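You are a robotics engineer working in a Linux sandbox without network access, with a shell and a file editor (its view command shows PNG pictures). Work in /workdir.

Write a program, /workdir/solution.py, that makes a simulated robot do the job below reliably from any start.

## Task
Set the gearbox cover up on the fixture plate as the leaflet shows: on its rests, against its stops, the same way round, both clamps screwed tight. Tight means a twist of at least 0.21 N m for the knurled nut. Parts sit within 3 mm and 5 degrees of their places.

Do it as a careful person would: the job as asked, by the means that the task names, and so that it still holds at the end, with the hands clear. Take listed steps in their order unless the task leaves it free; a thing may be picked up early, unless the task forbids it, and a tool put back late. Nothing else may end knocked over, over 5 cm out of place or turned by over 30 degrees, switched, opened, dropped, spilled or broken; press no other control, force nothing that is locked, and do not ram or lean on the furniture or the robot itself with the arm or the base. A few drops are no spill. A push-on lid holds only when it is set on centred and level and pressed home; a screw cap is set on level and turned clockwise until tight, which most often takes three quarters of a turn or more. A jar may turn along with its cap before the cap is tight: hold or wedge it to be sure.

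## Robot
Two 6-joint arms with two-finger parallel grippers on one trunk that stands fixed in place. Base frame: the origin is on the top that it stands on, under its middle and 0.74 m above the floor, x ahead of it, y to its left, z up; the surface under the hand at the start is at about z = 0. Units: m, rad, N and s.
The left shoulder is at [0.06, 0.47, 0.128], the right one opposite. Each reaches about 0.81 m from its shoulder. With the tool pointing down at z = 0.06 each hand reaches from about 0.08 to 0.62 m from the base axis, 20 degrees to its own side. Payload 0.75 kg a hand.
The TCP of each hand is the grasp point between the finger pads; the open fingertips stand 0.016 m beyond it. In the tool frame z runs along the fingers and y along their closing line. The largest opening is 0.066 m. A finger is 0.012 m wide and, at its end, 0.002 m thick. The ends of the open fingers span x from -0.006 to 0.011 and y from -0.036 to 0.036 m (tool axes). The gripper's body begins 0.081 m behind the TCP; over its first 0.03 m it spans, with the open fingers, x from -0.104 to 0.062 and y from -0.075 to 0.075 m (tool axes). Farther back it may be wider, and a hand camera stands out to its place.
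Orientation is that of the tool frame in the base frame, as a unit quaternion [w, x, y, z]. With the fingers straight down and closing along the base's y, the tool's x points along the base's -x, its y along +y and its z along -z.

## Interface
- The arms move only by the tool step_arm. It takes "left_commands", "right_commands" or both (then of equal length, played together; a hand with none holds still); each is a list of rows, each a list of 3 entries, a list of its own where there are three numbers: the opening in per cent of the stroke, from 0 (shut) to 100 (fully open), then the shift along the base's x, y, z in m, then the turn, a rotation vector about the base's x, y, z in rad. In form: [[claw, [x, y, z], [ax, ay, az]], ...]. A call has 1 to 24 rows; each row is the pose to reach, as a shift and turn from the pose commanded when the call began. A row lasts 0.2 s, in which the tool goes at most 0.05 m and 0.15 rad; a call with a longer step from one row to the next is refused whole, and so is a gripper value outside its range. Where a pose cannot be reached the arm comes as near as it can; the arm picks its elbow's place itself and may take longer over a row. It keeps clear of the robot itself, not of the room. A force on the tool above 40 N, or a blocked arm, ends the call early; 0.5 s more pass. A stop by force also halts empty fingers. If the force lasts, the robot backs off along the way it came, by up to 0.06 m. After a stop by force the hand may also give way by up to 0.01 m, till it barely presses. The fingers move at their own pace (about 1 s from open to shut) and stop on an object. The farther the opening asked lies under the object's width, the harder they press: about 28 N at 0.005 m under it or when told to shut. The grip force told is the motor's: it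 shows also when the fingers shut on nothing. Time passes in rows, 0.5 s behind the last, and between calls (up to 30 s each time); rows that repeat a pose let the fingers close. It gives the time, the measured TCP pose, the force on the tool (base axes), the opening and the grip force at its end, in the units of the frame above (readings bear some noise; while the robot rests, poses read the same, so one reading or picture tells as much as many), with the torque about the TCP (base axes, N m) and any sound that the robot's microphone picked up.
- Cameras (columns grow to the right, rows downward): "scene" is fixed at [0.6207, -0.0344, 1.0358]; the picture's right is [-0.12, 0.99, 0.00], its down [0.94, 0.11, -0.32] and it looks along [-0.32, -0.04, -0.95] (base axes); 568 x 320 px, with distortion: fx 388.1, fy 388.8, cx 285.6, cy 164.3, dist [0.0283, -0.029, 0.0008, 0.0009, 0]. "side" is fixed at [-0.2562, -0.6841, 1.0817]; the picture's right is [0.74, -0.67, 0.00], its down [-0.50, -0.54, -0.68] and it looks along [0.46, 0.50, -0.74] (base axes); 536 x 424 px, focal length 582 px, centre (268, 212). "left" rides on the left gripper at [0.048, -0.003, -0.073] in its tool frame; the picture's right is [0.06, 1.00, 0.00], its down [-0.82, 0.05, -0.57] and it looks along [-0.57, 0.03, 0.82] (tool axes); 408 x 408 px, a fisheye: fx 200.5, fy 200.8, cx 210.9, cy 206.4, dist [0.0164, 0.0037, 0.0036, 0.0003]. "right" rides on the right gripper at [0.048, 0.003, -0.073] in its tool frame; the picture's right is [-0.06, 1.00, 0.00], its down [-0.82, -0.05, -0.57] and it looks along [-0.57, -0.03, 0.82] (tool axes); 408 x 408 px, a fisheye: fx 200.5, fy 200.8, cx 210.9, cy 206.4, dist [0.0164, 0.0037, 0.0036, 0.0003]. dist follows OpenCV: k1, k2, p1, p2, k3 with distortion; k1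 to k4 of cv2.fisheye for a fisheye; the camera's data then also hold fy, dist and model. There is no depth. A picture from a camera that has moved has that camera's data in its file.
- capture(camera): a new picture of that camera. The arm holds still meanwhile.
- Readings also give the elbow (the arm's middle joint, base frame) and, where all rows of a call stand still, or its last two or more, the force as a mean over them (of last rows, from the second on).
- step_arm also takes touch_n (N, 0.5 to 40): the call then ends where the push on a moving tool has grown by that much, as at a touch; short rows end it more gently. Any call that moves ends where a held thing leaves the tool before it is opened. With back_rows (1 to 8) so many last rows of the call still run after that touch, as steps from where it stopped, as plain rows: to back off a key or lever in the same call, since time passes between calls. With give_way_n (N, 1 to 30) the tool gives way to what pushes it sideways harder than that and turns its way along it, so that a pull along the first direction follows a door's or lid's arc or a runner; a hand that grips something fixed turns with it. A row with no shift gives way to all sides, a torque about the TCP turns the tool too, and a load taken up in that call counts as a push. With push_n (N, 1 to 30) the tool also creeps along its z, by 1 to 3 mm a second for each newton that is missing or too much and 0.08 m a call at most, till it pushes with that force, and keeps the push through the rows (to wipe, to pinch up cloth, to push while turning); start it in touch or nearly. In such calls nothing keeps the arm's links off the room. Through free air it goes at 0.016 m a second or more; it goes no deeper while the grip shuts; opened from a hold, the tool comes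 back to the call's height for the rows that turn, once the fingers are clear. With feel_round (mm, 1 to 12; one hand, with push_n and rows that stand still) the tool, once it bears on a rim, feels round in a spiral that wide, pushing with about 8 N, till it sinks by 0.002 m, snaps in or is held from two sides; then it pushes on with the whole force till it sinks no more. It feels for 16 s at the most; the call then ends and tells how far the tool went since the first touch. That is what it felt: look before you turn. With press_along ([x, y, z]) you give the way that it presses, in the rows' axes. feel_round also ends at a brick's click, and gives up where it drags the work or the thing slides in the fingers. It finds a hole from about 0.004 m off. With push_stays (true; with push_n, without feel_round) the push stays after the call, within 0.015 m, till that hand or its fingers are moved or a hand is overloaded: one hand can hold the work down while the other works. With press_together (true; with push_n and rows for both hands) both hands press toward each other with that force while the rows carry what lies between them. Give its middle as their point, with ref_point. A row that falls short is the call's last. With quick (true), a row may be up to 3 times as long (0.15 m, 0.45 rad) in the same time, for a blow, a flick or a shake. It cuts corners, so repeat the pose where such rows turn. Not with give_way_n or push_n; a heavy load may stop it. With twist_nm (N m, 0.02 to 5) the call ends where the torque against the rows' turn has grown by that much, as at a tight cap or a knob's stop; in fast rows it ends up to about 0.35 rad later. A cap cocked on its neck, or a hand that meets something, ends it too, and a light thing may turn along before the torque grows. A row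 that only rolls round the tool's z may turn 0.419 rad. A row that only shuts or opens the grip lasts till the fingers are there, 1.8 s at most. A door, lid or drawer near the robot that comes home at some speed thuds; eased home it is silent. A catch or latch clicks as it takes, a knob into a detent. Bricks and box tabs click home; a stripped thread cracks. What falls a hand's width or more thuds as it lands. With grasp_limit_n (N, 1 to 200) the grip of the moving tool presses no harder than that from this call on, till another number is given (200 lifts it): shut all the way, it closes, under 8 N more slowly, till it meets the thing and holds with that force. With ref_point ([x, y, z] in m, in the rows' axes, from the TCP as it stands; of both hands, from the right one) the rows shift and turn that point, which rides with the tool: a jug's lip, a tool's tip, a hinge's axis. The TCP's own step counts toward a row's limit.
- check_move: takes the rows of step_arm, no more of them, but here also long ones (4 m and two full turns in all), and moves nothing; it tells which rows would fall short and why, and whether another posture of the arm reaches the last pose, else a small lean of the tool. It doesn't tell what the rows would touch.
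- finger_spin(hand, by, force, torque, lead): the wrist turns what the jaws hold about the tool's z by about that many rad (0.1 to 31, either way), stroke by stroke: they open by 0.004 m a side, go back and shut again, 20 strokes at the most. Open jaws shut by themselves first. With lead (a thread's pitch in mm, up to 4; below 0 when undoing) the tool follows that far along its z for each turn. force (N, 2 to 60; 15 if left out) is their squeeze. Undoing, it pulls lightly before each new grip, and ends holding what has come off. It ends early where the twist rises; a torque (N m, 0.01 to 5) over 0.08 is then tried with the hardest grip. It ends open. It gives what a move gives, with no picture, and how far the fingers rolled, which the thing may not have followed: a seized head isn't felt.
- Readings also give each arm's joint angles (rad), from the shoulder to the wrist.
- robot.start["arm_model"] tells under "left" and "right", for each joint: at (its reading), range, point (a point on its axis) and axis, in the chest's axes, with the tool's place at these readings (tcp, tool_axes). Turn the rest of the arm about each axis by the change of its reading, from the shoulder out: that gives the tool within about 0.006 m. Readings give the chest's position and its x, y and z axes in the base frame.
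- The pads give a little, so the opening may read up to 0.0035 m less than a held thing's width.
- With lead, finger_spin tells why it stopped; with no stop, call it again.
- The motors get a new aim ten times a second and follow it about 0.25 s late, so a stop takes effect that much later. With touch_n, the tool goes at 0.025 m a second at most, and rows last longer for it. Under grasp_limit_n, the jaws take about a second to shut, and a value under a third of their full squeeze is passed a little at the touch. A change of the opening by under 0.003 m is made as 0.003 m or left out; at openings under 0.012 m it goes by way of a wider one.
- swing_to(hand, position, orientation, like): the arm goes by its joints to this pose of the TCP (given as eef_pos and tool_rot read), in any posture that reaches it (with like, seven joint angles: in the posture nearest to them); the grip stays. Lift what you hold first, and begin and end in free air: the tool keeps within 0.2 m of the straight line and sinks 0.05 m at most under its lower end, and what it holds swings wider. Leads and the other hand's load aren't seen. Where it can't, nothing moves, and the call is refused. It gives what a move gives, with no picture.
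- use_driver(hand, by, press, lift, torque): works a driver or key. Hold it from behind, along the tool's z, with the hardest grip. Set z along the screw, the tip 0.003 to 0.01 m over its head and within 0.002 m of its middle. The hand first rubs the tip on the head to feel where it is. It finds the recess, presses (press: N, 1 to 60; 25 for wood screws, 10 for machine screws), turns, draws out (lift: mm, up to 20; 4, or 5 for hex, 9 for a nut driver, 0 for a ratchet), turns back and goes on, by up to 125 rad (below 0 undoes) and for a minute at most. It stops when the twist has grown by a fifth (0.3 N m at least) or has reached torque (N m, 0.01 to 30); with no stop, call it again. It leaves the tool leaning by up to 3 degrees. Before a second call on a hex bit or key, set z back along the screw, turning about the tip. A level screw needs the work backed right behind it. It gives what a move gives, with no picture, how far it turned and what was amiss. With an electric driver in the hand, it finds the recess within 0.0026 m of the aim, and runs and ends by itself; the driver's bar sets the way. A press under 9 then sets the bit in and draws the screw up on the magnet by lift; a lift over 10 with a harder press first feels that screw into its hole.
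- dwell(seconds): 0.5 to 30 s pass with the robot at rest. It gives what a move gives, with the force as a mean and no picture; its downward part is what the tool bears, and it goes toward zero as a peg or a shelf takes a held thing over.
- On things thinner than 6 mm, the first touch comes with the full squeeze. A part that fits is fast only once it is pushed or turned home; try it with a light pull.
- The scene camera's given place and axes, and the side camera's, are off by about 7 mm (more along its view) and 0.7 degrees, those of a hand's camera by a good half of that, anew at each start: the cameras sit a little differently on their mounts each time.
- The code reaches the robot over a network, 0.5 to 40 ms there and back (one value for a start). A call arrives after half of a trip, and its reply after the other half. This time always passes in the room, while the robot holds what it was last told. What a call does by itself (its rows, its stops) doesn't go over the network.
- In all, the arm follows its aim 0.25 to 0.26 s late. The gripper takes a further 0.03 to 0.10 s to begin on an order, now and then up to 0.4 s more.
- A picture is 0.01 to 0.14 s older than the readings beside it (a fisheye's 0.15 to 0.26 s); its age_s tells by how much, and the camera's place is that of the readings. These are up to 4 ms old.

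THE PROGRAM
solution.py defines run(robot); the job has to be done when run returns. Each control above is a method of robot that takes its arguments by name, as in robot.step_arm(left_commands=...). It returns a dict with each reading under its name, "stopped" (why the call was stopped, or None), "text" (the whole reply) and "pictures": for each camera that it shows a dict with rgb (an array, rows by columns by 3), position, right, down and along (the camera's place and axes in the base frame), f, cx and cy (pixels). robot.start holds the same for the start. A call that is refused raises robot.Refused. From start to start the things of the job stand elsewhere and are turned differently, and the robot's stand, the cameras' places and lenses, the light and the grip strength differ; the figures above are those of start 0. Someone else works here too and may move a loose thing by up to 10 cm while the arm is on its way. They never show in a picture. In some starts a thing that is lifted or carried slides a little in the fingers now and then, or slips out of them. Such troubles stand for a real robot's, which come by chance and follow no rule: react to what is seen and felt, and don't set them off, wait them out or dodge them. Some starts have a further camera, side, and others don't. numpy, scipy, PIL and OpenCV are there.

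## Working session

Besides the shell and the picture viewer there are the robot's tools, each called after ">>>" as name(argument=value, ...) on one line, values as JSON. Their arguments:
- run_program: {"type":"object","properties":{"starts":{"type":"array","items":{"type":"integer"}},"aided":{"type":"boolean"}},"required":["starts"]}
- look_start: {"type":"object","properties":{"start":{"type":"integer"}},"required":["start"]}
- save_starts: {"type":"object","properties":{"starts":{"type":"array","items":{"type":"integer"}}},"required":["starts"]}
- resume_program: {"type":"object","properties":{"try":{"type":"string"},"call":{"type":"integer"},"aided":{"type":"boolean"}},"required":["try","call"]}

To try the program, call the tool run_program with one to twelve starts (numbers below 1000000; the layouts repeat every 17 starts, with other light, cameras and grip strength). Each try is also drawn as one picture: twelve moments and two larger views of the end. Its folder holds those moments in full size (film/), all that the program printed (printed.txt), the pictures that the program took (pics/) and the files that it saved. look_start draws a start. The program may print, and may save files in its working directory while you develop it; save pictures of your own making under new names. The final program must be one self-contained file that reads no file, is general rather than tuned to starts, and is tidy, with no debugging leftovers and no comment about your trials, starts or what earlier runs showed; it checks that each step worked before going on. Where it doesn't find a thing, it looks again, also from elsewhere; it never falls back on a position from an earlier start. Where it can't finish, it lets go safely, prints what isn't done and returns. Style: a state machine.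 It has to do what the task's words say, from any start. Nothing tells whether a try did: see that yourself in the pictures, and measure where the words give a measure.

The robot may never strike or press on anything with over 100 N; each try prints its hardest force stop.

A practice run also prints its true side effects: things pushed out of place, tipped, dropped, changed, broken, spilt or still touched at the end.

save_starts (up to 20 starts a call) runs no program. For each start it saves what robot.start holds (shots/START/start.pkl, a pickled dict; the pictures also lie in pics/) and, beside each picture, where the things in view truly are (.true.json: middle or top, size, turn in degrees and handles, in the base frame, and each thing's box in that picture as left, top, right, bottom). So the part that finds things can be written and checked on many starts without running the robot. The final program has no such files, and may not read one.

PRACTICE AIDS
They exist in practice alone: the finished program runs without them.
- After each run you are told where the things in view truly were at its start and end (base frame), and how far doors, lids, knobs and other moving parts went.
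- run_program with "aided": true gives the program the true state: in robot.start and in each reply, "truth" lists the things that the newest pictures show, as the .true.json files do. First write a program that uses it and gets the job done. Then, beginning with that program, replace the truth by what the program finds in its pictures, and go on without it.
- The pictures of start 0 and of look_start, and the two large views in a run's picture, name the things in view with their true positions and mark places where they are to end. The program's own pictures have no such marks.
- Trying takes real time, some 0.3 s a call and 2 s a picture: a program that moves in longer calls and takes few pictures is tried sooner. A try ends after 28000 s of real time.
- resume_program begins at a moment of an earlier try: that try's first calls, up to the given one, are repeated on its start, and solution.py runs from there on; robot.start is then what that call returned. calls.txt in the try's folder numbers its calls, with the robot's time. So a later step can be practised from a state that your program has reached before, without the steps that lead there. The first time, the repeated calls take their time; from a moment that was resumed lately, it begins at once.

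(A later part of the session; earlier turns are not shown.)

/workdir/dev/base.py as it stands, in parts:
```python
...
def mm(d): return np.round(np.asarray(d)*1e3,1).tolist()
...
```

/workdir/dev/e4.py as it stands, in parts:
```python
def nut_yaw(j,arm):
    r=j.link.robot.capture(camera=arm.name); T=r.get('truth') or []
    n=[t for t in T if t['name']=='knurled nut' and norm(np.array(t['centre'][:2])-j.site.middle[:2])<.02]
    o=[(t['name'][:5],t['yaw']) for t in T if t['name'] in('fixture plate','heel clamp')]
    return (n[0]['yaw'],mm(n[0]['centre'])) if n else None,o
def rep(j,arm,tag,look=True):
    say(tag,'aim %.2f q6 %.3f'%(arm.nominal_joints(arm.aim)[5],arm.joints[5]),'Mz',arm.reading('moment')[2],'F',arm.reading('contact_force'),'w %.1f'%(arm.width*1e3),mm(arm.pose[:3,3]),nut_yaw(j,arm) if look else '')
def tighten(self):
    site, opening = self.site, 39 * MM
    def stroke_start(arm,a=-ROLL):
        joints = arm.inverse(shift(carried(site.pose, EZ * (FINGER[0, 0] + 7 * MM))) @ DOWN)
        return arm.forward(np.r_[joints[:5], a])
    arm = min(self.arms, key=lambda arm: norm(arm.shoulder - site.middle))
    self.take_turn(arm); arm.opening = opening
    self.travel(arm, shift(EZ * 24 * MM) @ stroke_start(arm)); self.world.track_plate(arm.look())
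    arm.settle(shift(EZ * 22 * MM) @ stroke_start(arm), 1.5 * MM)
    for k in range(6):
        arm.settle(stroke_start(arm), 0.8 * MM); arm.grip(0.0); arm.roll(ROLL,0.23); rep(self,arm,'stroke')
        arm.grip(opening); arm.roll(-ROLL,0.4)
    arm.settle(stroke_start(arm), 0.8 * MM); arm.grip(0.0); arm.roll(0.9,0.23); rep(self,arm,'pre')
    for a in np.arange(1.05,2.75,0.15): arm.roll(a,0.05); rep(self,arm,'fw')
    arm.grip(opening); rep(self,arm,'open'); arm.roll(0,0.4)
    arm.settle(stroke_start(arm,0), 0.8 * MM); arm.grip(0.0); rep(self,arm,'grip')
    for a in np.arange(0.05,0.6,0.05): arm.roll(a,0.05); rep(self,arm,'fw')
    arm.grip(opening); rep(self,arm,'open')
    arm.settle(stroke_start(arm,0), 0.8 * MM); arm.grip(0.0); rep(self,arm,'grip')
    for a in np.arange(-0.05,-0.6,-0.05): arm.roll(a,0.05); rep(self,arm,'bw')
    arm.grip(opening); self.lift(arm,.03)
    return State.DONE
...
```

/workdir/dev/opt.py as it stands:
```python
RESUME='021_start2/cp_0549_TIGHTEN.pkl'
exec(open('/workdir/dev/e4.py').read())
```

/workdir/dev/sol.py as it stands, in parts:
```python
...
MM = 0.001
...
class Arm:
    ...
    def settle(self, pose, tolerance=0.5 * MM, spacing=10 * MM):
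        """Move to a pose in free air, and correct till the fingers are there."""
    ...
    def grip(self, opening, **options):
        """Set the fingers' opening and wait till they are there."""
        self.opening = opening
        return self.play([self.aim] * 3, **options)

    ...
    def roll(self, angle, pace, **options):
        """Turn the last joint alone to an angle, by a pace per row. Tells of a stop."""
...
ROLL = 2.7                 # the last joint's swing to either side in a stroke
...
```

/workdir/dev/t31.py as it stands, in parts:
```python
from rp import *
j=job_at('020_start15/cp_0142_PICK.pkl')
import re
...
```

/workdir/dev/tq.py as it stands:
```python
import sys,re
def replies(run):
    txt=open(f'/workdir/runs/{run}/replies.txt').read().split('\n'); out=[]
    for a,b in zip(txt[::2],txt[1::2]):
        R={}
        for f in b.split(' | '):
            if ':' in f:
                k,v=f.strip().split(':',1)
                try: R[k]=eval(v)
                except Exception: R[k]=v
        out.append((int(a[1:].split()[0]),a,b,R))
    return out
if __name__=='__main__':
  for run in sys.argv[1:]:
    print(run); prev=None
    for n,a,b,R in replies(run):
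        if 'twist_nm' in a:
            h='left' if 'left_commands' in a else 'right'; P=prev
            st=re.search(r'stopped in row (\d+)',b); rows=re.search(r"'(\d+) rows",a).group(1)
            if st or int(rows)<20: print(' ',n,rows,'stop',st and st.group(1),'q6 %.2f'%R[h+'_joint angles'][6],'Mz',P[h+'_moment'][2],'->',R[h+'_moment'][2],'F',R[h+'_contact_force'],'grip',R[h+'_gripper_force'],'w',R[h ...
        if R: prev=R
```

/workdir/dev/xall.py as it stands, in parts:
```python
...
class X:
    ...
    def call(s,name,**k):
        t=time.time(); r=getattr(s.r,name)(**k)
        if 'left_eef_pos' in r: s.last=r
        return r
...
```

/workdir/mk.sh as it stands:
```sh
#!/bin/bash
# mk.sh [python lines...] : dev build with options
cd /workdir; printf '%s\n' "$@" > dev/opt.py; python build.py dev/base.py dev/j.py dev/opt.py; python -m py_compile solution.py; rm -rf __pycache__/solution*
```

```bash
cd /workdir; grep -vE "^    #" runs/022_start2/log.txt | cut -c1-200
```

```text
stroke aim 2.70 q6 2.692 Mz -0.01 F [1.1, 0.5, 5.0] w 27.0 [251.8, -38.3, 99.0] ((-137.0, [255.0, -40.0, 90.0]), [('fixtu', -90.0), ('heel ', -90.0), ('heel ', -90.0)])
stroke aim 2.70 q6 2.693 Mz 0.07 F [7.1, 16.5, 0.7] w 27.0 [251.7, -38.2, 98.9] ((-86.0, [255.0, -40.0, 89.0]), [('fixtu', -90.0), ('heel ', -90.0), ('heel ', -90.0)])
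stroke aim 2.70 q6 2.689 Mz 0.02 F [-1.8, -3.6, -0.8] w 25.1 [251.8, -36.8, 98.9] ((-20.0, [255.0, -40.0, 88.0]), [('fixtu', -90.0), ('heel ', -90.0), ('heel ', -90.0)])
stroke aim 2.70 q6 2.685 Mz 0.09 F [2.3, 5.7, -1.7] w 25.1 [251.7, -39.1, 98.7] ((26.0, [255.0, -40.0, 87.0]), [('fixtu', -90.0), ('heel ', -90.0), ('heel ', -90.0)])
stroke aim 2.70 q6 2.694 Mz 0.04 F [7.7, 15.6, 0.0] w 25.1 [251.5, -38.6, 98.6] ((73.0, [255.0, -40.0, 86.0]), [('fixtu', -90.0), ('heel ', -90.0), ('heel ', -90.0)])
stroke aim 2.70 q6 2.688 Mz 0.05 F [1.9, 7.9, 0.6] w 25.1 [251.2, -38.1, 100.2] ((118.0, [255.0, -40.0, 84.0]), [('fixtu', -90.0), ('heel ', -90.0), ('heel ', -90.0)])
pre aim 0.90 q6 0.892 Mz 0.05 F [-2.0, -4.1, 6.5] w 25.1 [250.8, -39.1, 98.1] ((-95.0, [255.0, -40.0, 84.0]), [('fixtu', -90.0), ('heel ', -90.0), ('heel ', -90.0)])
fw aim 1.05 q6 1.038 Mz 0.08 F [-0.7, -2.0, 6.9] w 25.1 [250.8, -38.9, 98.1] ((-103.0, [255.0, -40.0, 84.0]), [('fixtu', -90.0), ('heel ', -90.0), ('heel ', -90.0)])
fw aim 1.20 q6 1.195 Mz 0.06 F [-0.7, -1.9, 6.8] w 25.1 [250.8, -38.8, 98.1] ((-112.0, [255.0, -40.0, 84.0]), [('fixtu', -90.0), ('heel ', -90.0), ('heel ', -90.0)])
fw aim 1.35 q6 1.341 Mz 0.08 F [-0.9, -3.4, 7.3] w 25.1 [250.8, -38.6, 98.0] ((-120.0, [255.0, -40.0, 84.0]), [('fixtu', -90.0), ('heel ', -90.0), ('heel ', -90.0)])
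fw aim 1.50 q6 1.495 Mz -0.01 F [-2.5, -7.5, 2.2] w 25.1 [250.9, -38.6, 97.9] ((-129.0, [255.0, -40.0, 84.0]), [('fixtu', -90.0), ('heel ', -90.0), ('heel ', -90.0)])
fw aim 1.65 q6 1.638 Mz 0.05 F [-1.2, -2.8, 6.5] w 25.1 [250.9, -38.4, 97.9] ((-138.0, [255.0, -40.0, 84.0]), [('fixtu', -90.0), ('heel ', -90.0), ('heel ', -90.0)])
fw aim 1.80 q6 1.794 Mz 0.03 F [-0.9, -3.4, 5.5] w 25.1 [251.0, -38.3, 97.9] ((-146.0, [255.0, -40.0, 84.0]), [('fixtu', -90.0), ('heel ', -90.0), ('heel ', -90.0)])
fw aim 1.95 q6 1.941 Mz 0.09 F [-6.0, -15.4, -0.5] w 25.1 [251.1, -38.1, 97.8] ((-155.0, [255.0, -40.0, 84.0]), [('fixtu', -90.0), ('heel ', -90.0), ('heel ', -90.0)])
fw aim 2.10 q6 2.088 Mz 0.04 F [1.7, 0.9, 10.0] w 25.1 [251.2, -38.1, 97.9] ((-164.0, [255.0, -40.0, 84.0]), [('fixtu', -90.0), ('heel ', -90.0), ('heel ', -90.0)])
fw aim 2.25 q6 2.241 Mz 0.09 F [-3.8, -10.9, -0.2] w 25.1 [251.3, -38.0, 97.9] ((-172.0, [255.0, -40.0, 83.0]), [('fixtu', -90.0), ('heel ', -90.0), ('heel ', -90.0)])
fw aim 2.40 q6 2.390 Mz 0.06 F [-4.0, -9.2, -0.5] w 25.1 [251.4, -38.0, 97.9] ((179.0, [255.0, -40.0, 83.0]), [('fixtu', -90.0), ('heel ', -90.0), ('heel ', -90.0)])
fw aim 2.55 q6 2.528 Mz 0.19 F [-4.9, -10.3, 0.0] w 25.1 [251.6, -37.9, 97.8] ((171.0, [255.0, -40.0, 83.0]), [('fixtu', -90.0), ('heel ', -90.0), ('heel ', -90.0)])
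fw aim 2.70 q6 2.680 Mz 0.2 F [-2.1, -6.0, 2.4] w 25.1 [251.7, -37.9, 97.8] ((163.0, [255.0, -40.0, 83.0]), [('fixtu', -90.0), ('heel ', -90.0), ('heel ', -90.0)])
open aim 2.70 q6 2.681 Mz 0.01 F [-1.7, -3.6, -2.0] w 39.1 [251.6, -38.1, 97.9] ((162.0, [255.0, -40.0, 83.0]), [('fixtu', -90.0), ('heel ', -90.0), ('heel ', -90.0)])
grip aim -0.00 q6 0.002 Mz -0.04 F [3.3, 11.2, 0.3] w 27.0 [251.8, -38.2, 99.8] ((162.0, [255.0, -40.0, 83.0]), [('fixtu', -90.0), ('heel ', -90.0), ('heel ', -90.0)])
fw aim 0.05 q6 0.035 Mz 0.1 F [2.3, 6.6, 1.1] w 26.7 [251.9, -38.3, 99.8] ((162.0, [255.0, -40.0, 83.0]), [('fixtu', -90.0), ('heel ', -90.0), ('heel ', -90.0)])
fw aim 0.10 q6 0.088 Mz 0.08 F [1.6, 5.8, -0.7] w 26.7 [251.8, -38.4, 99.8] ((162.0, [255.0, -40.0, 83.0]), [('fixtu', -90.0), ('heel ', -90.0), ('heel ', -90.0)])
fw aim 0.15 q6 0.143 Mz 0.02 F [1.8, 7.9, -0.2] w 26.0 [251.7, -38.5, 99.9] ((162.0, [255.0, -40.0, 83.0]), [('fixtu', -90.0), ('heel ', -90.0), ('heel ', -90.0)])
fw aim 0.20 q6 0.199 Mz 0.03 F [2.6, 7.8, -0.3] w 25.7 [251.5, -38.7, 99.9] ((162.0, [255.0, -40.0, 83.0]), [('fixtu', -90.0), ('heel ', -90.0), ('heel ', -90.0)])
fw aim 0.25 q6 0.240 Mz 0.06 F [0.4, 4.3, -0.2] w 25.4 [251.5, -38.6, 99.8] ((162.0, [255.0, -40.0, 83.0]), [('fixtu', -90.0), ('heel ', -90.0), ('heel ', -90.0)])
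fw aim 0.30 q6 0.285 Mz 0.15 F [4.4, 9.8, -0.2] w 25.1 [251.5, -38.6, 99.8] ((162.0, [255.0, -40.0, 83.0]), [('fixtu', -90.0), ('heel ', -90.0), ('heel ', -90.0)])
fw aim 0.35 q6 0.333 Mz 0.19 F [4.1, 10.4, 0.5] w 25.1 [251.5, -38.7, 99.8] ((160.0, [255.0, -40.0, 83.0]), [('fixtu', -90.0), ('heel ', -90.0), ('heel ', -90.0)])
fw aim 0.40 q6 0.381 Mz 0.2 F [3.7, 8.2, 0.7] w 25.1 [251.5, -38.7, 99.9] ((158.0, [255.0, -40.0, 83.0]), [('fixtu', -90.0), ('heel ', -90.0), ('heel ', -90.0)])
fw aim 0.45 q6 0.429 Mz 0.23 F [2.9, 5.4, -1.3] w 25.1 [251.4, -38.8, 99.9] ((155.0, [255.0, -40.0, 83.0]), [('fixtu', -90.0), ('heel ', -90.0), ('heel ', -90.0)])
fw aim 0.50 q6 0.478 Mz 0.23 F [1.4, 3.5, 0.0] w 25.1 [251.4, -38.8, 99.9] ((153.0, [255.0, -40.0, 83.0]), [('fixtu', -90.0), ('heel ', -90.0), ('heel ', -90.0)])
fw aim 0.55 q6 0.530 Mz 0.24 F [1.6, 4.8, -0.7] w 25.1 [251.3, -38.8, 99.9] ((151.0, [255.0, -40.0, 83.0]), [('fixtu', -90.0), ('heel ', -90.0), ('heel ', -90.0)])
open aim 0.55 q6 0.545 Mz 0.05 F [1.2, 3.7, -1.2] w 39.1 [251.4, -38.9, 100.1] ((150.0, [255.0, -40.0, 83.0]), [('fixtu', -90.0), ('heel ', -90.0), ('heel ', -90.0)])
grip aim 0.00 q6 0.004 Mz -0.02 F [-1.0, -1.2, -3.6] w 27.0 [252.0, -38.0, 101.1] ((150.0, [255.0, -40.0, 83.0]), [('fixtu', -90.0), ('heel ', -90.0), ('heel ', -90.0)])
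bw aim -0.05 q6 -0.038 Mz -0.11 F [-1.4, -2.2, -4.2] w 26.7 [251.9, -38.1, 101.3] ((151.0, [255.0, -40.0, 83.0]), [('fixtu', -90.0), ('heel ', -90.0), ('heel ', -90.0)])
bw aim -0.10 q6 -0.090 Mz -0.09 F [-2.6, -3.2, -3.5] w 26.4 [251.9, -38.2, 101.5] ((151.0, [255.0, -40.0, 83.0]), [('fixtu', -90.0), ('heel ', -90.0), ('heel ', -90.0)])
bw aim -0.15 q6 -0.147 Mz -0.02 F [-1.9, -4.1, -1.3] w 26.0 [251.8, -38.7, 101.5] ((151.0, [255.0, -40.0, 83.0]), [('fixtu', -90.0), ('heel ', -90.0), ('heel ', -90.0)])
bw aim -0.20 q6 -0.199 Mz 0.03 F [-1.0, 0.3, 0.5] w 25.4 [251.8, -38.7, 101.6] ((151.0, [255.0, -40.0, 83.0]), [('fixtu', -90.0), ('heel ', -90.0), ('heel ', -90.0)])
bw aim -0.25 q6 -0.246 Mz -0.05 F [-2.8, -4.4, -6.5] w 25.1 [251.7, -39.1, 101.8] ((151.0, [255.0, -40.0, 83.0]), [('fixtu', -90.0), ('heel ', -90.0), ('heel ', -90.0)])
bw aim -0.30 q6 -0.281 Mz -0.17 F [-1.6, -0.4, -2.2] w 25.1 [251.7, -39.0, 102.0] ((151.0, [255.0, -40.0, 83.0]), [('fixtu', -90.0), ('heel ', -90.0), ('heel ', -90.0)])
bw aim -0.35 q6 -0.331 Mz -0.2 F [-1.6, -0.6, -0.3] w 25.1 [251.6, -38.9, 101.9] ((152.0, [255.0, -40.0, 83.0]), [('fixtu', -90.0), ('heel ', -90.0), ('heel ', -90.0)])
bw aim -0.40 q6 -0.378 Mz -0.2 F [1.2, 0.9, -1.2] w 25.1 [251.6, -38.8, 102.0] ((155.0, [255.0, -40.0, 83.0]), [('fixtu', -90.0), ('heel ', -90.0), ('heel ', -90.0)])
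bw aim -0.45 q6 -0.435 Mz -0.15 F [-3.9, -6.0, -6.0] w 25.1 [251.6, -38.9, 102.1] ((158.0, [255.0, -40.0, 83.0]), [('fixtu', -90.0), ('heel ', -90.0), ('heel ', -90.0)])
bw aim -0.50 q6 -0.485 Mz -0.19 F [-0.5, 0.1, -0.6] w 25.1 [251.6, -38.9, 102.1] ((161.0, [255.0, -40.0, 83.0]), [('fixtu', -90.0), ('heel ', -90.0), ('heel ', -90.0)])
bw aim -0.55 q6 -0.533 Mz -0.14 F [-0.3, 2.1, 0.0] w 25.1 [251.7, -38.9, 102.1] ((163.0, [255.0, -40.0, 83.0]), [('fixtu', -90.0), ('heel ', -90.0), ('heel ', -90.0)])
#549 TIGHTEN 1s cpu t=1462 
```

```bash
cd /workdir && python - <<'E'
s=open('dev/e4.py').read()
s=s.replace("FINGER[0, 0] + 7 * MM","FINGER[0, 0] + 5 * MM")
a=s.index("    for k in range(6)"); b=s.index("    arm.grip(opening); self.lift")
s=s[:a]+'''    for k in range(7):
        arm.settle(stroke_start(arm), 0.8 * MM); arm.grip(0.0); arm.roll(ROLL if k<6 else 1.5,0.23); rep(self,arm,'stroke',k>4)
        arm.grip(opening); arm.roll(-ROLL,0.4)
    arm.settle(stroke_start(arm), 0.8 * MM); arm.grip(0.0); rep(self,arm,'pre')
    for a in np.arange(-2.6,0.5,0.1): arm.roll(a,0.05); rep(self,arm,'fw')
'''+s[b:]
s=s.replace("return (n[0]['yaw'],mm(n[0]['centre'])) if n else None,o","return (n[0]['yaw'],mm(n[0]['centre'])) if n else None,[x[1] for x in o]")
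open('dev/e4.py','w').write(s)
E
./mk.sh "RESUME='021_start2/cp_0549_TIGHTEN.pkl'" "exec(open('/workdir/dev/e4.py').read())"
```

```text
(no output)
```

>>> resume_program(try="021_start2", call=549, aided=true)

```text
start 2: the program ran to its end; ended at 1459 s after 125 calls; force stops 0; side effects: none; picture: runs/023_start2/film.png
truly, at the start (base frame, m): fixture plate middle [0.292, -0.09, 0.054], turned -90.0 degrees; rest button middle [0.31, 0.208, 0.02], turned 66.0 degrees; rest button middle [0.294, 0.243, 0.025], turned 81.0 degrees; rest button middle [0.373, 0.253, 0.025], turned 48.0 degrees; stop post middle [0.43, -0.048, 0.033], turned 140.0 degrees; stop post middle [0.449, 0.24, 0.033], turned -163.0 degrees; stop post middle [0.515, 0.199, 0.009], turned 90.0 degrees; cast gearbox cover middle [0.422, 0.14, 0.025], turned 93.0 degrees; heel clamp middle [0.38, -0.28, 0.041], turned -90.0 degrees; heel clamp middle [0.38, -0.36, 0.041], turned -90.0 degrees; knurled nut middle [0.291, -0.397, 0.02], turned 130.0 degrees; knurled nut middle [0.359, -0.456, 0.013], turned 32.0 degrees; measuring fixture kit board middle [0.322, -0.09, 0.012], turned -90.0 degrees; clamp holder middle [0.382, -0.32, 0.036], turned -90.0 degrees; leaflet middle [0.589, -0.05, 0.133], turned -90.0 degrees; red banana plug middle [0.202, 0.295, 0.006], turned -90.0 degrees
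truly, at the end (base frame, m): fixture plate middle [0.294, -0.087, 0.054], turned -90.0 degrees; stop post middle [0.332, -0.037, 0.045], turned -172.0 degrees; stop post middle [0.307, -0.011, 0.046], turned 167.0 degrees; stop post middle [0.331, -0.137, 0.045], turned 80.0 degrees; cast gearbox cover middle [0.295, -0.085, 0.063], turned -91.0 degrees; heel clamp middle [0.253, -0.138, 0.055], turned -91.0 degrees; heel clamp middle [0.255, -0.037, 0.055], turned -90.0 degrees; knurled nut middle [0.256, -0.037, 0.083], turned 127.0 degrees; knurled nut middle [0.359, -0.456, 0.013], turned 32.0 degrees; measuring fixture kit board middle [0.323, -0.087, 0.012], turned -90.0 degrees; yellow banana plug middle [0.202, 0.38, 0.006], turned -90.0 degrees; red banana plug middle [0.202, 0.335, 0.006], turned -90.0 degrees; yellow banana plug middle [0.202, 0.42, 0.006], turned -90.0 degrees; red banana plug middle [0.202, 0.295, 0.006], turned -90.0 degrees; yellow test lead middle [0.356, 0.4, 0.003]; red test lead middle [0.356, 0.315, 0.003]
```

```bash
cd /workdir; grep -vE "^    #" runs/023_start2/log.txt | cut -c1-200 | tr -d '[](),' ; grep -o "sound[^|]*" runs/023_start2/replies.txt
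```

```text
stroke aim 2.70 q6 2.689 Mz 0.05 F -0.4 2.8 4.9 w 26.7 251.9 -38.3 95.3 
stroke aim 2.70 q6 2.691 Mz 0.04 F 3.3 5.6 -3.7 w 27.0 251.3 -38.4 97.8 
stroke aim 2.70 q6 2.691 Mz 0.04 F -1.7 -2.4 1.5 w 25.1 251.8 -37.5 95.8 
stroke aim 2.70 q6 2.691 Mz 0.03 F -1.1 -1.5 3.0 w 25.1 251.8 -38.4 96.8 
stroke aim 2.70 q6 2.689 Mz 0.05 F 3.7 10.4 -1.7 w 25.1 251.4 -39.0 97.8 
stroke aim 2.70 q6 2.688 Mz 0.02 F 2.3 5.3 3.2 w 25.1 251.6 -39.0 94.5 117.0 255.0 -40.0 84.0 -90.0 -90.0 -90.0
stroke aim 1.50 q6 1.495 Mz 0.0 F -2.1 -7.5 9.6 w 25.1 250.8 -38.4 97.0 -130.0 255.0 -40.0 84.0 -90.0 -90.0 -90.0
pre aim -2.71 q6 -2.707 Mz -0.08 F -0.1 -2.9 -4.5 w 26.4 252.5 -38.4 98.6 -127.0 255.0 -40.0 84.0 -90.0 -90.0 -90.0
fw aim -2.60 q6 -2.605 Mz -0.01 F 0.8 -1.8 -2.9 w 25.4 252.9 -38.3 99.1 -127.0 255.0 -40.0 84.0 -90.0 -90.0 -90.0
fw aim -2.50 q6 -2.509 Mz 0.02 F 1.2 0.9 -3.4 w 25.1 253.0 -38.3 99.5 -130.0 255.0 -40.0 84.0 -90.0 -90.0 -90.0
fw aim -2.40 q6 -2.405 Mz 0.04 F -1.7 -5.4 -8.5 w 25.1 252.9 -38.4 99.8 -135.0 255.0 -40.0 84.0 -90.0 -90.0 -90.0
fw aim -2.30 q6 -2.306 Mz 0.05 F -1.0 -5.4 -6.5 w 25.1 252.9 -38.5 99.9 -140.0 255.0 -40.0 84.0 -90.0 -90.0 -90.0
fw aim -2.20 q6 -2.203 Mz 0.05 F -2.3 -8.5 -9.1 w 25.1 252.9 -38.5 99.9 -146.0 255.0 -40.0 84.0 -90.0 -90.0 -90.0
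fw aim -2.10 q6 -2.104 Mz 0.02 F -1.2 -6.8 -8.2 w 25.1 252.9 -38.6 100.0 -151.0 255.0 -40.0 84.0 -90.0 -90.0 -90.0
fw aim -2.00 q6 -2.014 Mz 0.05 F -0.1 -2.9 -5.5 w 25.1 252.9 -38.7 100.0 -156.0 255.0 -40.0 84.0 -90.0 -90.0 -90.0
fw aim -1.90 q6 -1.909 Mz 0.05 F 3.2 3.7 0.1 w 25.1 252.9 -38.8 100.0 -162.0 255.0 -40.0 84.0 -90.0 -90.0 -90.0
fw aim -1.80 q6 -1.808 Mz 0.08 F 3.6 4.7 0.2 w 25.1 252.9 -38.9 100.0 -168.0 255.0 -40.0 83.0 -90.0 -90.0 -90.0
fw aim -1.70 q6 -1.705 Mz 0.08 F 2.1 -0.8 -1.2 w 25.1 252.8 -39.0 100.0 -174.0 255.0 -40.0 83.0 -90.0 -90.0 -90.0
fw aim -1.60 q6 -1.611 Mz 0.09 F 3.8 4.4 -0.2 w 25.1 252.8 -39.1 100.3 -179.0 255.0 -40.0 83.0 -90.0 -90.0 -90.0
fw aim -1.50 q6 -1.515 Mz 0.11 F 4.3 4.6 1.1 w 25.1 252.8 -39.2 100.3 176.0 255.0 -40.0 83.0 -90.0 -90.0 -90.0
fw aim -1.40 q6 -1.412 Mz 0.15 F 3.5 4.5 -0.7 w 25.1 252.7 -39.3 100.3 170.0 255.0 -40.0 83.0 -90.0 -90.0 -90.0
fw aim -1.30 q6 -1.317 Mz 0.19 F 2.9 4.3 -0.2 w 25.1 252.6 -39.3 100.3 165.0 255.0 -40.0 83.0 -90.0 -90.0 -90.0
fw aim -1.20 q6 -1.223 Mz 0.24 F 0.0 -1.8 -4.7 w 25.1 252.5 -39.3 100.4 160.0 255.0 -40.0 83.0 -90.0 -90.0 -90.0
fw aim -1.10 q6 -1.126 Mz 0.23 F 1.2 -1.8 -4.6 w 25.1 252.4 -39.3 100.5 156.0 255.0 -40.0 83.0 -90.0 -90.0 -90.0
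fw aim -1.00 q6 -1.024 Mz 0.28 F -2.3 -8.6 -7.4 w 25.1 252.3 -39.3 100.6 151.0 255.0 -40.0 83.0 -90.0 -90.0 -90.0
fw aim -0.90 q6 -0.928 Mz 0.25 F -2.2 -6.5 -8.2 w 25.1 252.2 -39.3 100.7 146.0 255.0 -40.0 83.0 -90.0 -90.0 -90.0
fw aim -0.80 q6 -0.830 Mz 0.34 F -3.7 -10.2 -12.7 w 25.7 252.2 -39.3 100.9 144.0 255.0 -40.0 83.0 -90.0 -90.0 -90.0
fw aim -0.70 q6 -0.723 Mz 0.38 F 0.7 -2.8 -6.7 w 26.0 252.3 -39.6 101.1 142.0 255.0 -40.0 83.0 -90.0 -90.0 -90.0
fw aim -0.60 q6 -0.629 Mz 0.4 F -1.2 -3.9 -4.2 w 26.4 252.2 -39.7 101.2 139.0 255.0 -40.0 83.0 -90.0 -90.0 -90.0
fw aim -0.50 q6 -0.529 Mz 0.42 F -1.4 -3.1 -4.3 w 26.7 252.0 -40.0 101.2 137.0 255.0 -40.0 83.0 -90.0 -90.0 -90.0
fw aim -0.40 q6 -0.430 Mz 0.41 F -1.4 -3.7 -4.4 w 26.7 252.1 -40.7 101.2 135.0 255.0 -40.0 83.0 -90.0 -90.0 -90.0
fw aim -0.30 q6 -0.310 Mz 0.14 F -4.9 -14.0 -8.9 w 26.0 251.1 -42.2 101.1 134.0 255.0 -40.0 83.0 -90.0 -90.0 -90.0
fw aim -0.20 q6 -0.230 Mz 0.29 F -2.7 -7.7 0.2 w 25.4 250.7 -42.9 101.3 133.0 255.0 -40.0 83.0 -90.0 -90.0 -90.0
fw aim -0.10 q6 -0.128 Mz 0.4 F -1.7 -4.0 3.0 w 24.8 250.0 -43.6 101.2 132.0 255.0 -40.0 83.0 -90.0 -90.0 -90.0
fw aim 0.00 q6 -0.029 Mz 0.44 F -3.3 -7.9 0.7 w 24.5 249.5 -43.9 101.2 131.0 255.0 -39.0 83.0 -90.0 -90.0 -90.0
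fw aim 0.10 q6 0.069 Mz 0.48 F -5.5 -14.0 -3.3 w 24.8 249.2 -43.7 101.2 129.0 255.0 -39.0 83.0 -90.0 -90.0 -90.0
fw aim 0.20 q6 0.197 Mz 0.05 F -7.3 -13.3 0.0 w 22.6 247.8 -43.2 101.3 127.0 256.0 -38.0 83.0 -90.0 -90.0 -90.0
fw aim 0.30 q6 0.294 Mz 0.04 F -6.6 -11.7 -1.5 w 20.8 246.5 -42.9 101.2 127.0 256.0 -37.0 83.0 -90.0 -91.0 -90.0
fw aim 0.40 q6 0.393 Mz 0.12 F -11.6 -19.3 -7.6 w 19.5 245.2 -43.0 101.3 127.0 256.0 -37.0 83.0 -90.0 -91.0 -90.0
#549 TIGHTEN 1s cpu t=1460 
```

```bash
cd /workdir/dev && cat > t34.py <<'E'
from tq import *
import numpy as np
for run in '021_start2 021_start7 021_start1 021_start15'.split():
    M={'left':[],'right':[]}
    for n,a,b,R in replies(run):
        if 'twist_nm' in a and 'stopped' not in b and "'24 rows" in a:
            h='left' if 'left_commands' in a else 'right'; M[h].append(R[h+'_moment'][2])
    print(run,M)
for run,lo,hi in(('020_start1',205,216),('021_start2',305,315)):
    for n,a,b,R in replies(run):
        if lo<=n<=hi and R: print(n,a[5:110],R['left_width'],R['left_gripper_force'],R['left_eef_pos'],R['left_contact_force'],R.get('sound',''),b[:60] if 'stopped' in b else '')
E
python t34.py; cd ../runs; sed -n '/^#189 INSPECT/,/^#214 HAND/p' 020_start1/log.txt | cut -c1-150;  sed -n '/^#291 INSPECT/,/^#313 HAND/p' 021_start2/log.txt | cut -c1-150
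```

```text
021_start2 {'left': [], 'right': [0.04, 0.03, 0.03, 0.09, 0.06, 0.04, 0.05, 0.03, 0.0, 0.04, 0.0, 0.04, 0.03]}
021_start7 {'left': [], 'right': [0.03, 0.04, 0.02, 0.07, 0.02, 0.05, 0.07, 0.01, 0.04, 0.03, 0.03, 0.06, 0.03, 0.15]}
021_start1 {'left': [0.06, 0.06, 0.04, 0.11, 0.03, 0.01, 0.0, 0.23], 'right': [0.05, 0.03, 0.06, 0.06, 0.08, 0.05, 0.22]}
021_start15 {'left': [], 'right': [0.0, 0.09, 0.08, 0.05, 0.04, 0.08, 0.06, 0.02, 0.07, 0.04, -0.01, 0.08, 0.34]}
205 step_arm {'left_commands': '2 rows claw 30 to [0.8, 1.7, 0.1, -0.2, 0.2, 0.4]'} 0.0205 0.0 [0.3561, 0.1285, 0.0471] [5.2, -8.7, -0.8]  
206 step_arm {'left_commands': '2 rows claw 30 to [3.9, -5.5, 7.2, -1.2, -0.7, 0.1]'} 0.0205 0.1 [0.3566, 0.1273, 0.048] [-1.6, 2.4, -5.1]  
207 step_arm {'left_commands': '5 rows claw 30 to [-3.0, 7.1, -36.8, 2.1, 0.9, 0.8]'} 0.0205 0.0 [0.3575, 0.1292, 0.0291] [-0.1, -0.8, 3.8]  
208 step_arm {'left_commands': '2 rows claw 30 to [2.1, -5.7, 3.9, -0.5, -0.5, -0.2]'} 0.0205 0.1 [0.3589, 0.1276, 0.0295] [-6.1, 10.0, -0.4]  
209 step_arm {'left_commands': '2 rows claw 30 to [-4.3, 3.9, -4.7, 0.7, 0.9, -0.4]'} 0.0205 0.0 [0.3579, 0.1275, 0.0286] [1.3, -1.8, 4.1]  
210 step_arm {'left_commands': '2 rows claw 30 to [2.0, -0.5, 11.6, -1.3, -0.7, 0.1]'} 0.0205 0.4 [0.3564, 0.1282, 0.0274] [4.3, -7.5, 0.1]  
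211 step_arm {'left_commands': '2 rows claw 30 to [0.3, -0.0, 0.5, -0.1, -0.1, 0.0]'} 0.0205 0.1 [0.3563, 0.1283, 0.0274] [4.0, -7.0, -2.1]  
212 step_arm {'left_commands': '3 rows claw 0 to [0.0, 0.0, 0.0, 0.0, 0.0, 0.0]'} 0.0046 33.0 [0.3562, 0.1277, 0.0273] [5.6, -10.0, 1.3]  
214 step_arm {'left_commands': '5 rows claw 0 to [1.5, -4.2, 25.9, -1.1, -0.4, -0.3]'} 0.0046 32.5 [0.3558, 0.1276, 0.0439] [-0.3, 0.3, -5.7]  
215 step_arm {'right_commands': '19 rows claw 100 to [94.4, 301.3, 4.4, 38.8, 2.7, 35.3]'} 0.0046 32.5 [0.3577, 0.1254, 0.0503] [1.1, -3.4, -3.0]  
216 step_arm {'left_commands': '20 rows claw 0 to [-38.6, -99.6, 60.1, 20.4, -61.8, -55.4]'} 0.0 22.3 [0.3665, 0.1318, 0.0787] [-3.2, 4.4, -1.3]     clock: 630.7 | left_eef_pos: [0.3665, 0.1318, 0.0787] | l
305 step_arm {'left_commands': '2 rows claw 30 to [0.6, 1.6, -7.6, -0.0, -0.2, -0.1]'} 0.0198 0.1 [0.4925, 0.1979, 0.0452] [2.6, -1.3, 4.3]  
306 step_arm {'left_commands': '5 rows claw 30 to [0.3, 0.7, -22.3, -0.1, 0.1, 0.5]'} 0.0198 0.1 [0.4921, 0.1987, 0.0228] [2.3, -2.8, 3.6]  
307 step_arm {'left_commands': '2 rows claw 30 to [1.5, -0.7, 2.1, -0.1, 0.1, 0.1]'} 0.0198 0.1 [0.492, 0.199, 0.022] [-5.2, 3.3, 1.0]  
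308 step_arm {'left_commands': '2 rows claw 30 to [0.6, 0.0, 0.4, 0.0, -0.0, 0.1]'} 0.0198 0.1 [0.4926, 0.1998, 0.0222] [-5.7, 4.1, 1.7]  
309 step_arm {'left_commands': '2 rows claw 30 to [-1.4, -3.0, 0.3, 0.0, -0.0, -0.4]'} 0.0198 0.1 [0.4921, 0.2, 0.0221] [-8.2, 6.3, 1.1]  
310 step_arm {'left_commands': '2 rows claw 30 to [1.9, -2.0, 0.8, -0.4, -0.6, -0.1]'} 0.0198 0.1 [0.4928, 0.1993, 0.0218] [-7.3, 5.5, 1.9]  
311 step_arm {'left_commands': '3 rows claw 0 to [0.0, 0.0, 0.0, 0.0, 0.0, 0.0]'} 0.0047 23.3 [0.4933, 0.1991, 0.0217] [-9.4, 6.5, 0.4]  
313 step_arm {'left_commands': '5 rows claw 0 to [1.6, -0.9, 45.4, -1.3, -1.9, -0.0]'} 0.0047 23.7 [0.4921, 0.1992, 0.0463] [-1.8, 0.7, -7.5]  
314 step_arm {'right_commands': '21 rows claw 100 to [106.4, 262.7, -53.2, 58.5, 46.7, -26.4]'} 0.0047 22.9 [0.4935, 0.1974, 0.0523] [4.3, -2.8, -3.0]  
315 step_arm {'left_commands': '16 rows claw 0 to [-193.8, -195.9, 82.0, -31.1, -3.3, -69.1]'} 0.0 17.8 [0.4772, 0.1782, 0.0851] [3.1, -1.9, 0.4]     clock: 777.2 | left_eef_pos: [0.4772, 0.1782, 0.0851] | l
#189 INSPECT 21s cpu t=566 rest at D5 <- rest(378,126,19 t87 s0.52) L105>R0 site 3.1 err[-0.1, -0.2, -0.5] t87/90
    #200+1 grip left 20 -> 20.5 
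    #201+5 settle [0.2, 0.4, 2.1, -0.1, -0.1, 0.3]
    #206+5 settle [0.7, -0.2, 0.9, -0.2, -0.1, 0.1]
    #211+1 grip left 0 -> 4.6 
    #213 in hand [18.5, -0.2, 15.6] change [0.3, -0.2, 0.1, -0.0, -0.0, 0.0] err[0.6, 1.0, -0.5] t87/90
#197 PICK 0s cpu t=610 
#214 CARRY 13s cpu t=610 rest at D5 <- rest(378,126,19 t87 s0.52) L105>R0 site 2.5
#214 HAND_OVER SETBACK 1s cpu t=631 
#291 INSPECT 17s cpu t=732 stop at E7 <- stop(516,200,9 t91 s0.83) L105>R0 site 2.6 err[0.2, -0.7, 1.0] t91/90
    #303+1 grip left 20 -> 19.8 
    #304+1 settle [0.4, 0.7, -0.6, -0.1, 0.1, 0.3]
    #305+5 settle [0.1, -0.4, 0.9, 0.1, 0.0, -0.3]
    #310+1 grip left 0 -> 4.7 
    #312 in hand [-22.5, -0.1, 17.5] change [-0.9, -0.1, 0.2, 0.0, 0.0, 0.0] err[1.1, -0.6, 1.0] t91/90
#301 PICK 0s cpu t=761 
#313 CARRY 9s cpu t=761 stop at E7 <- stop(516,200,9 t91 s0.83) L105>R0 site 2.5
#313 HAND_OVER SETBACK 1s cpu t=777 
```

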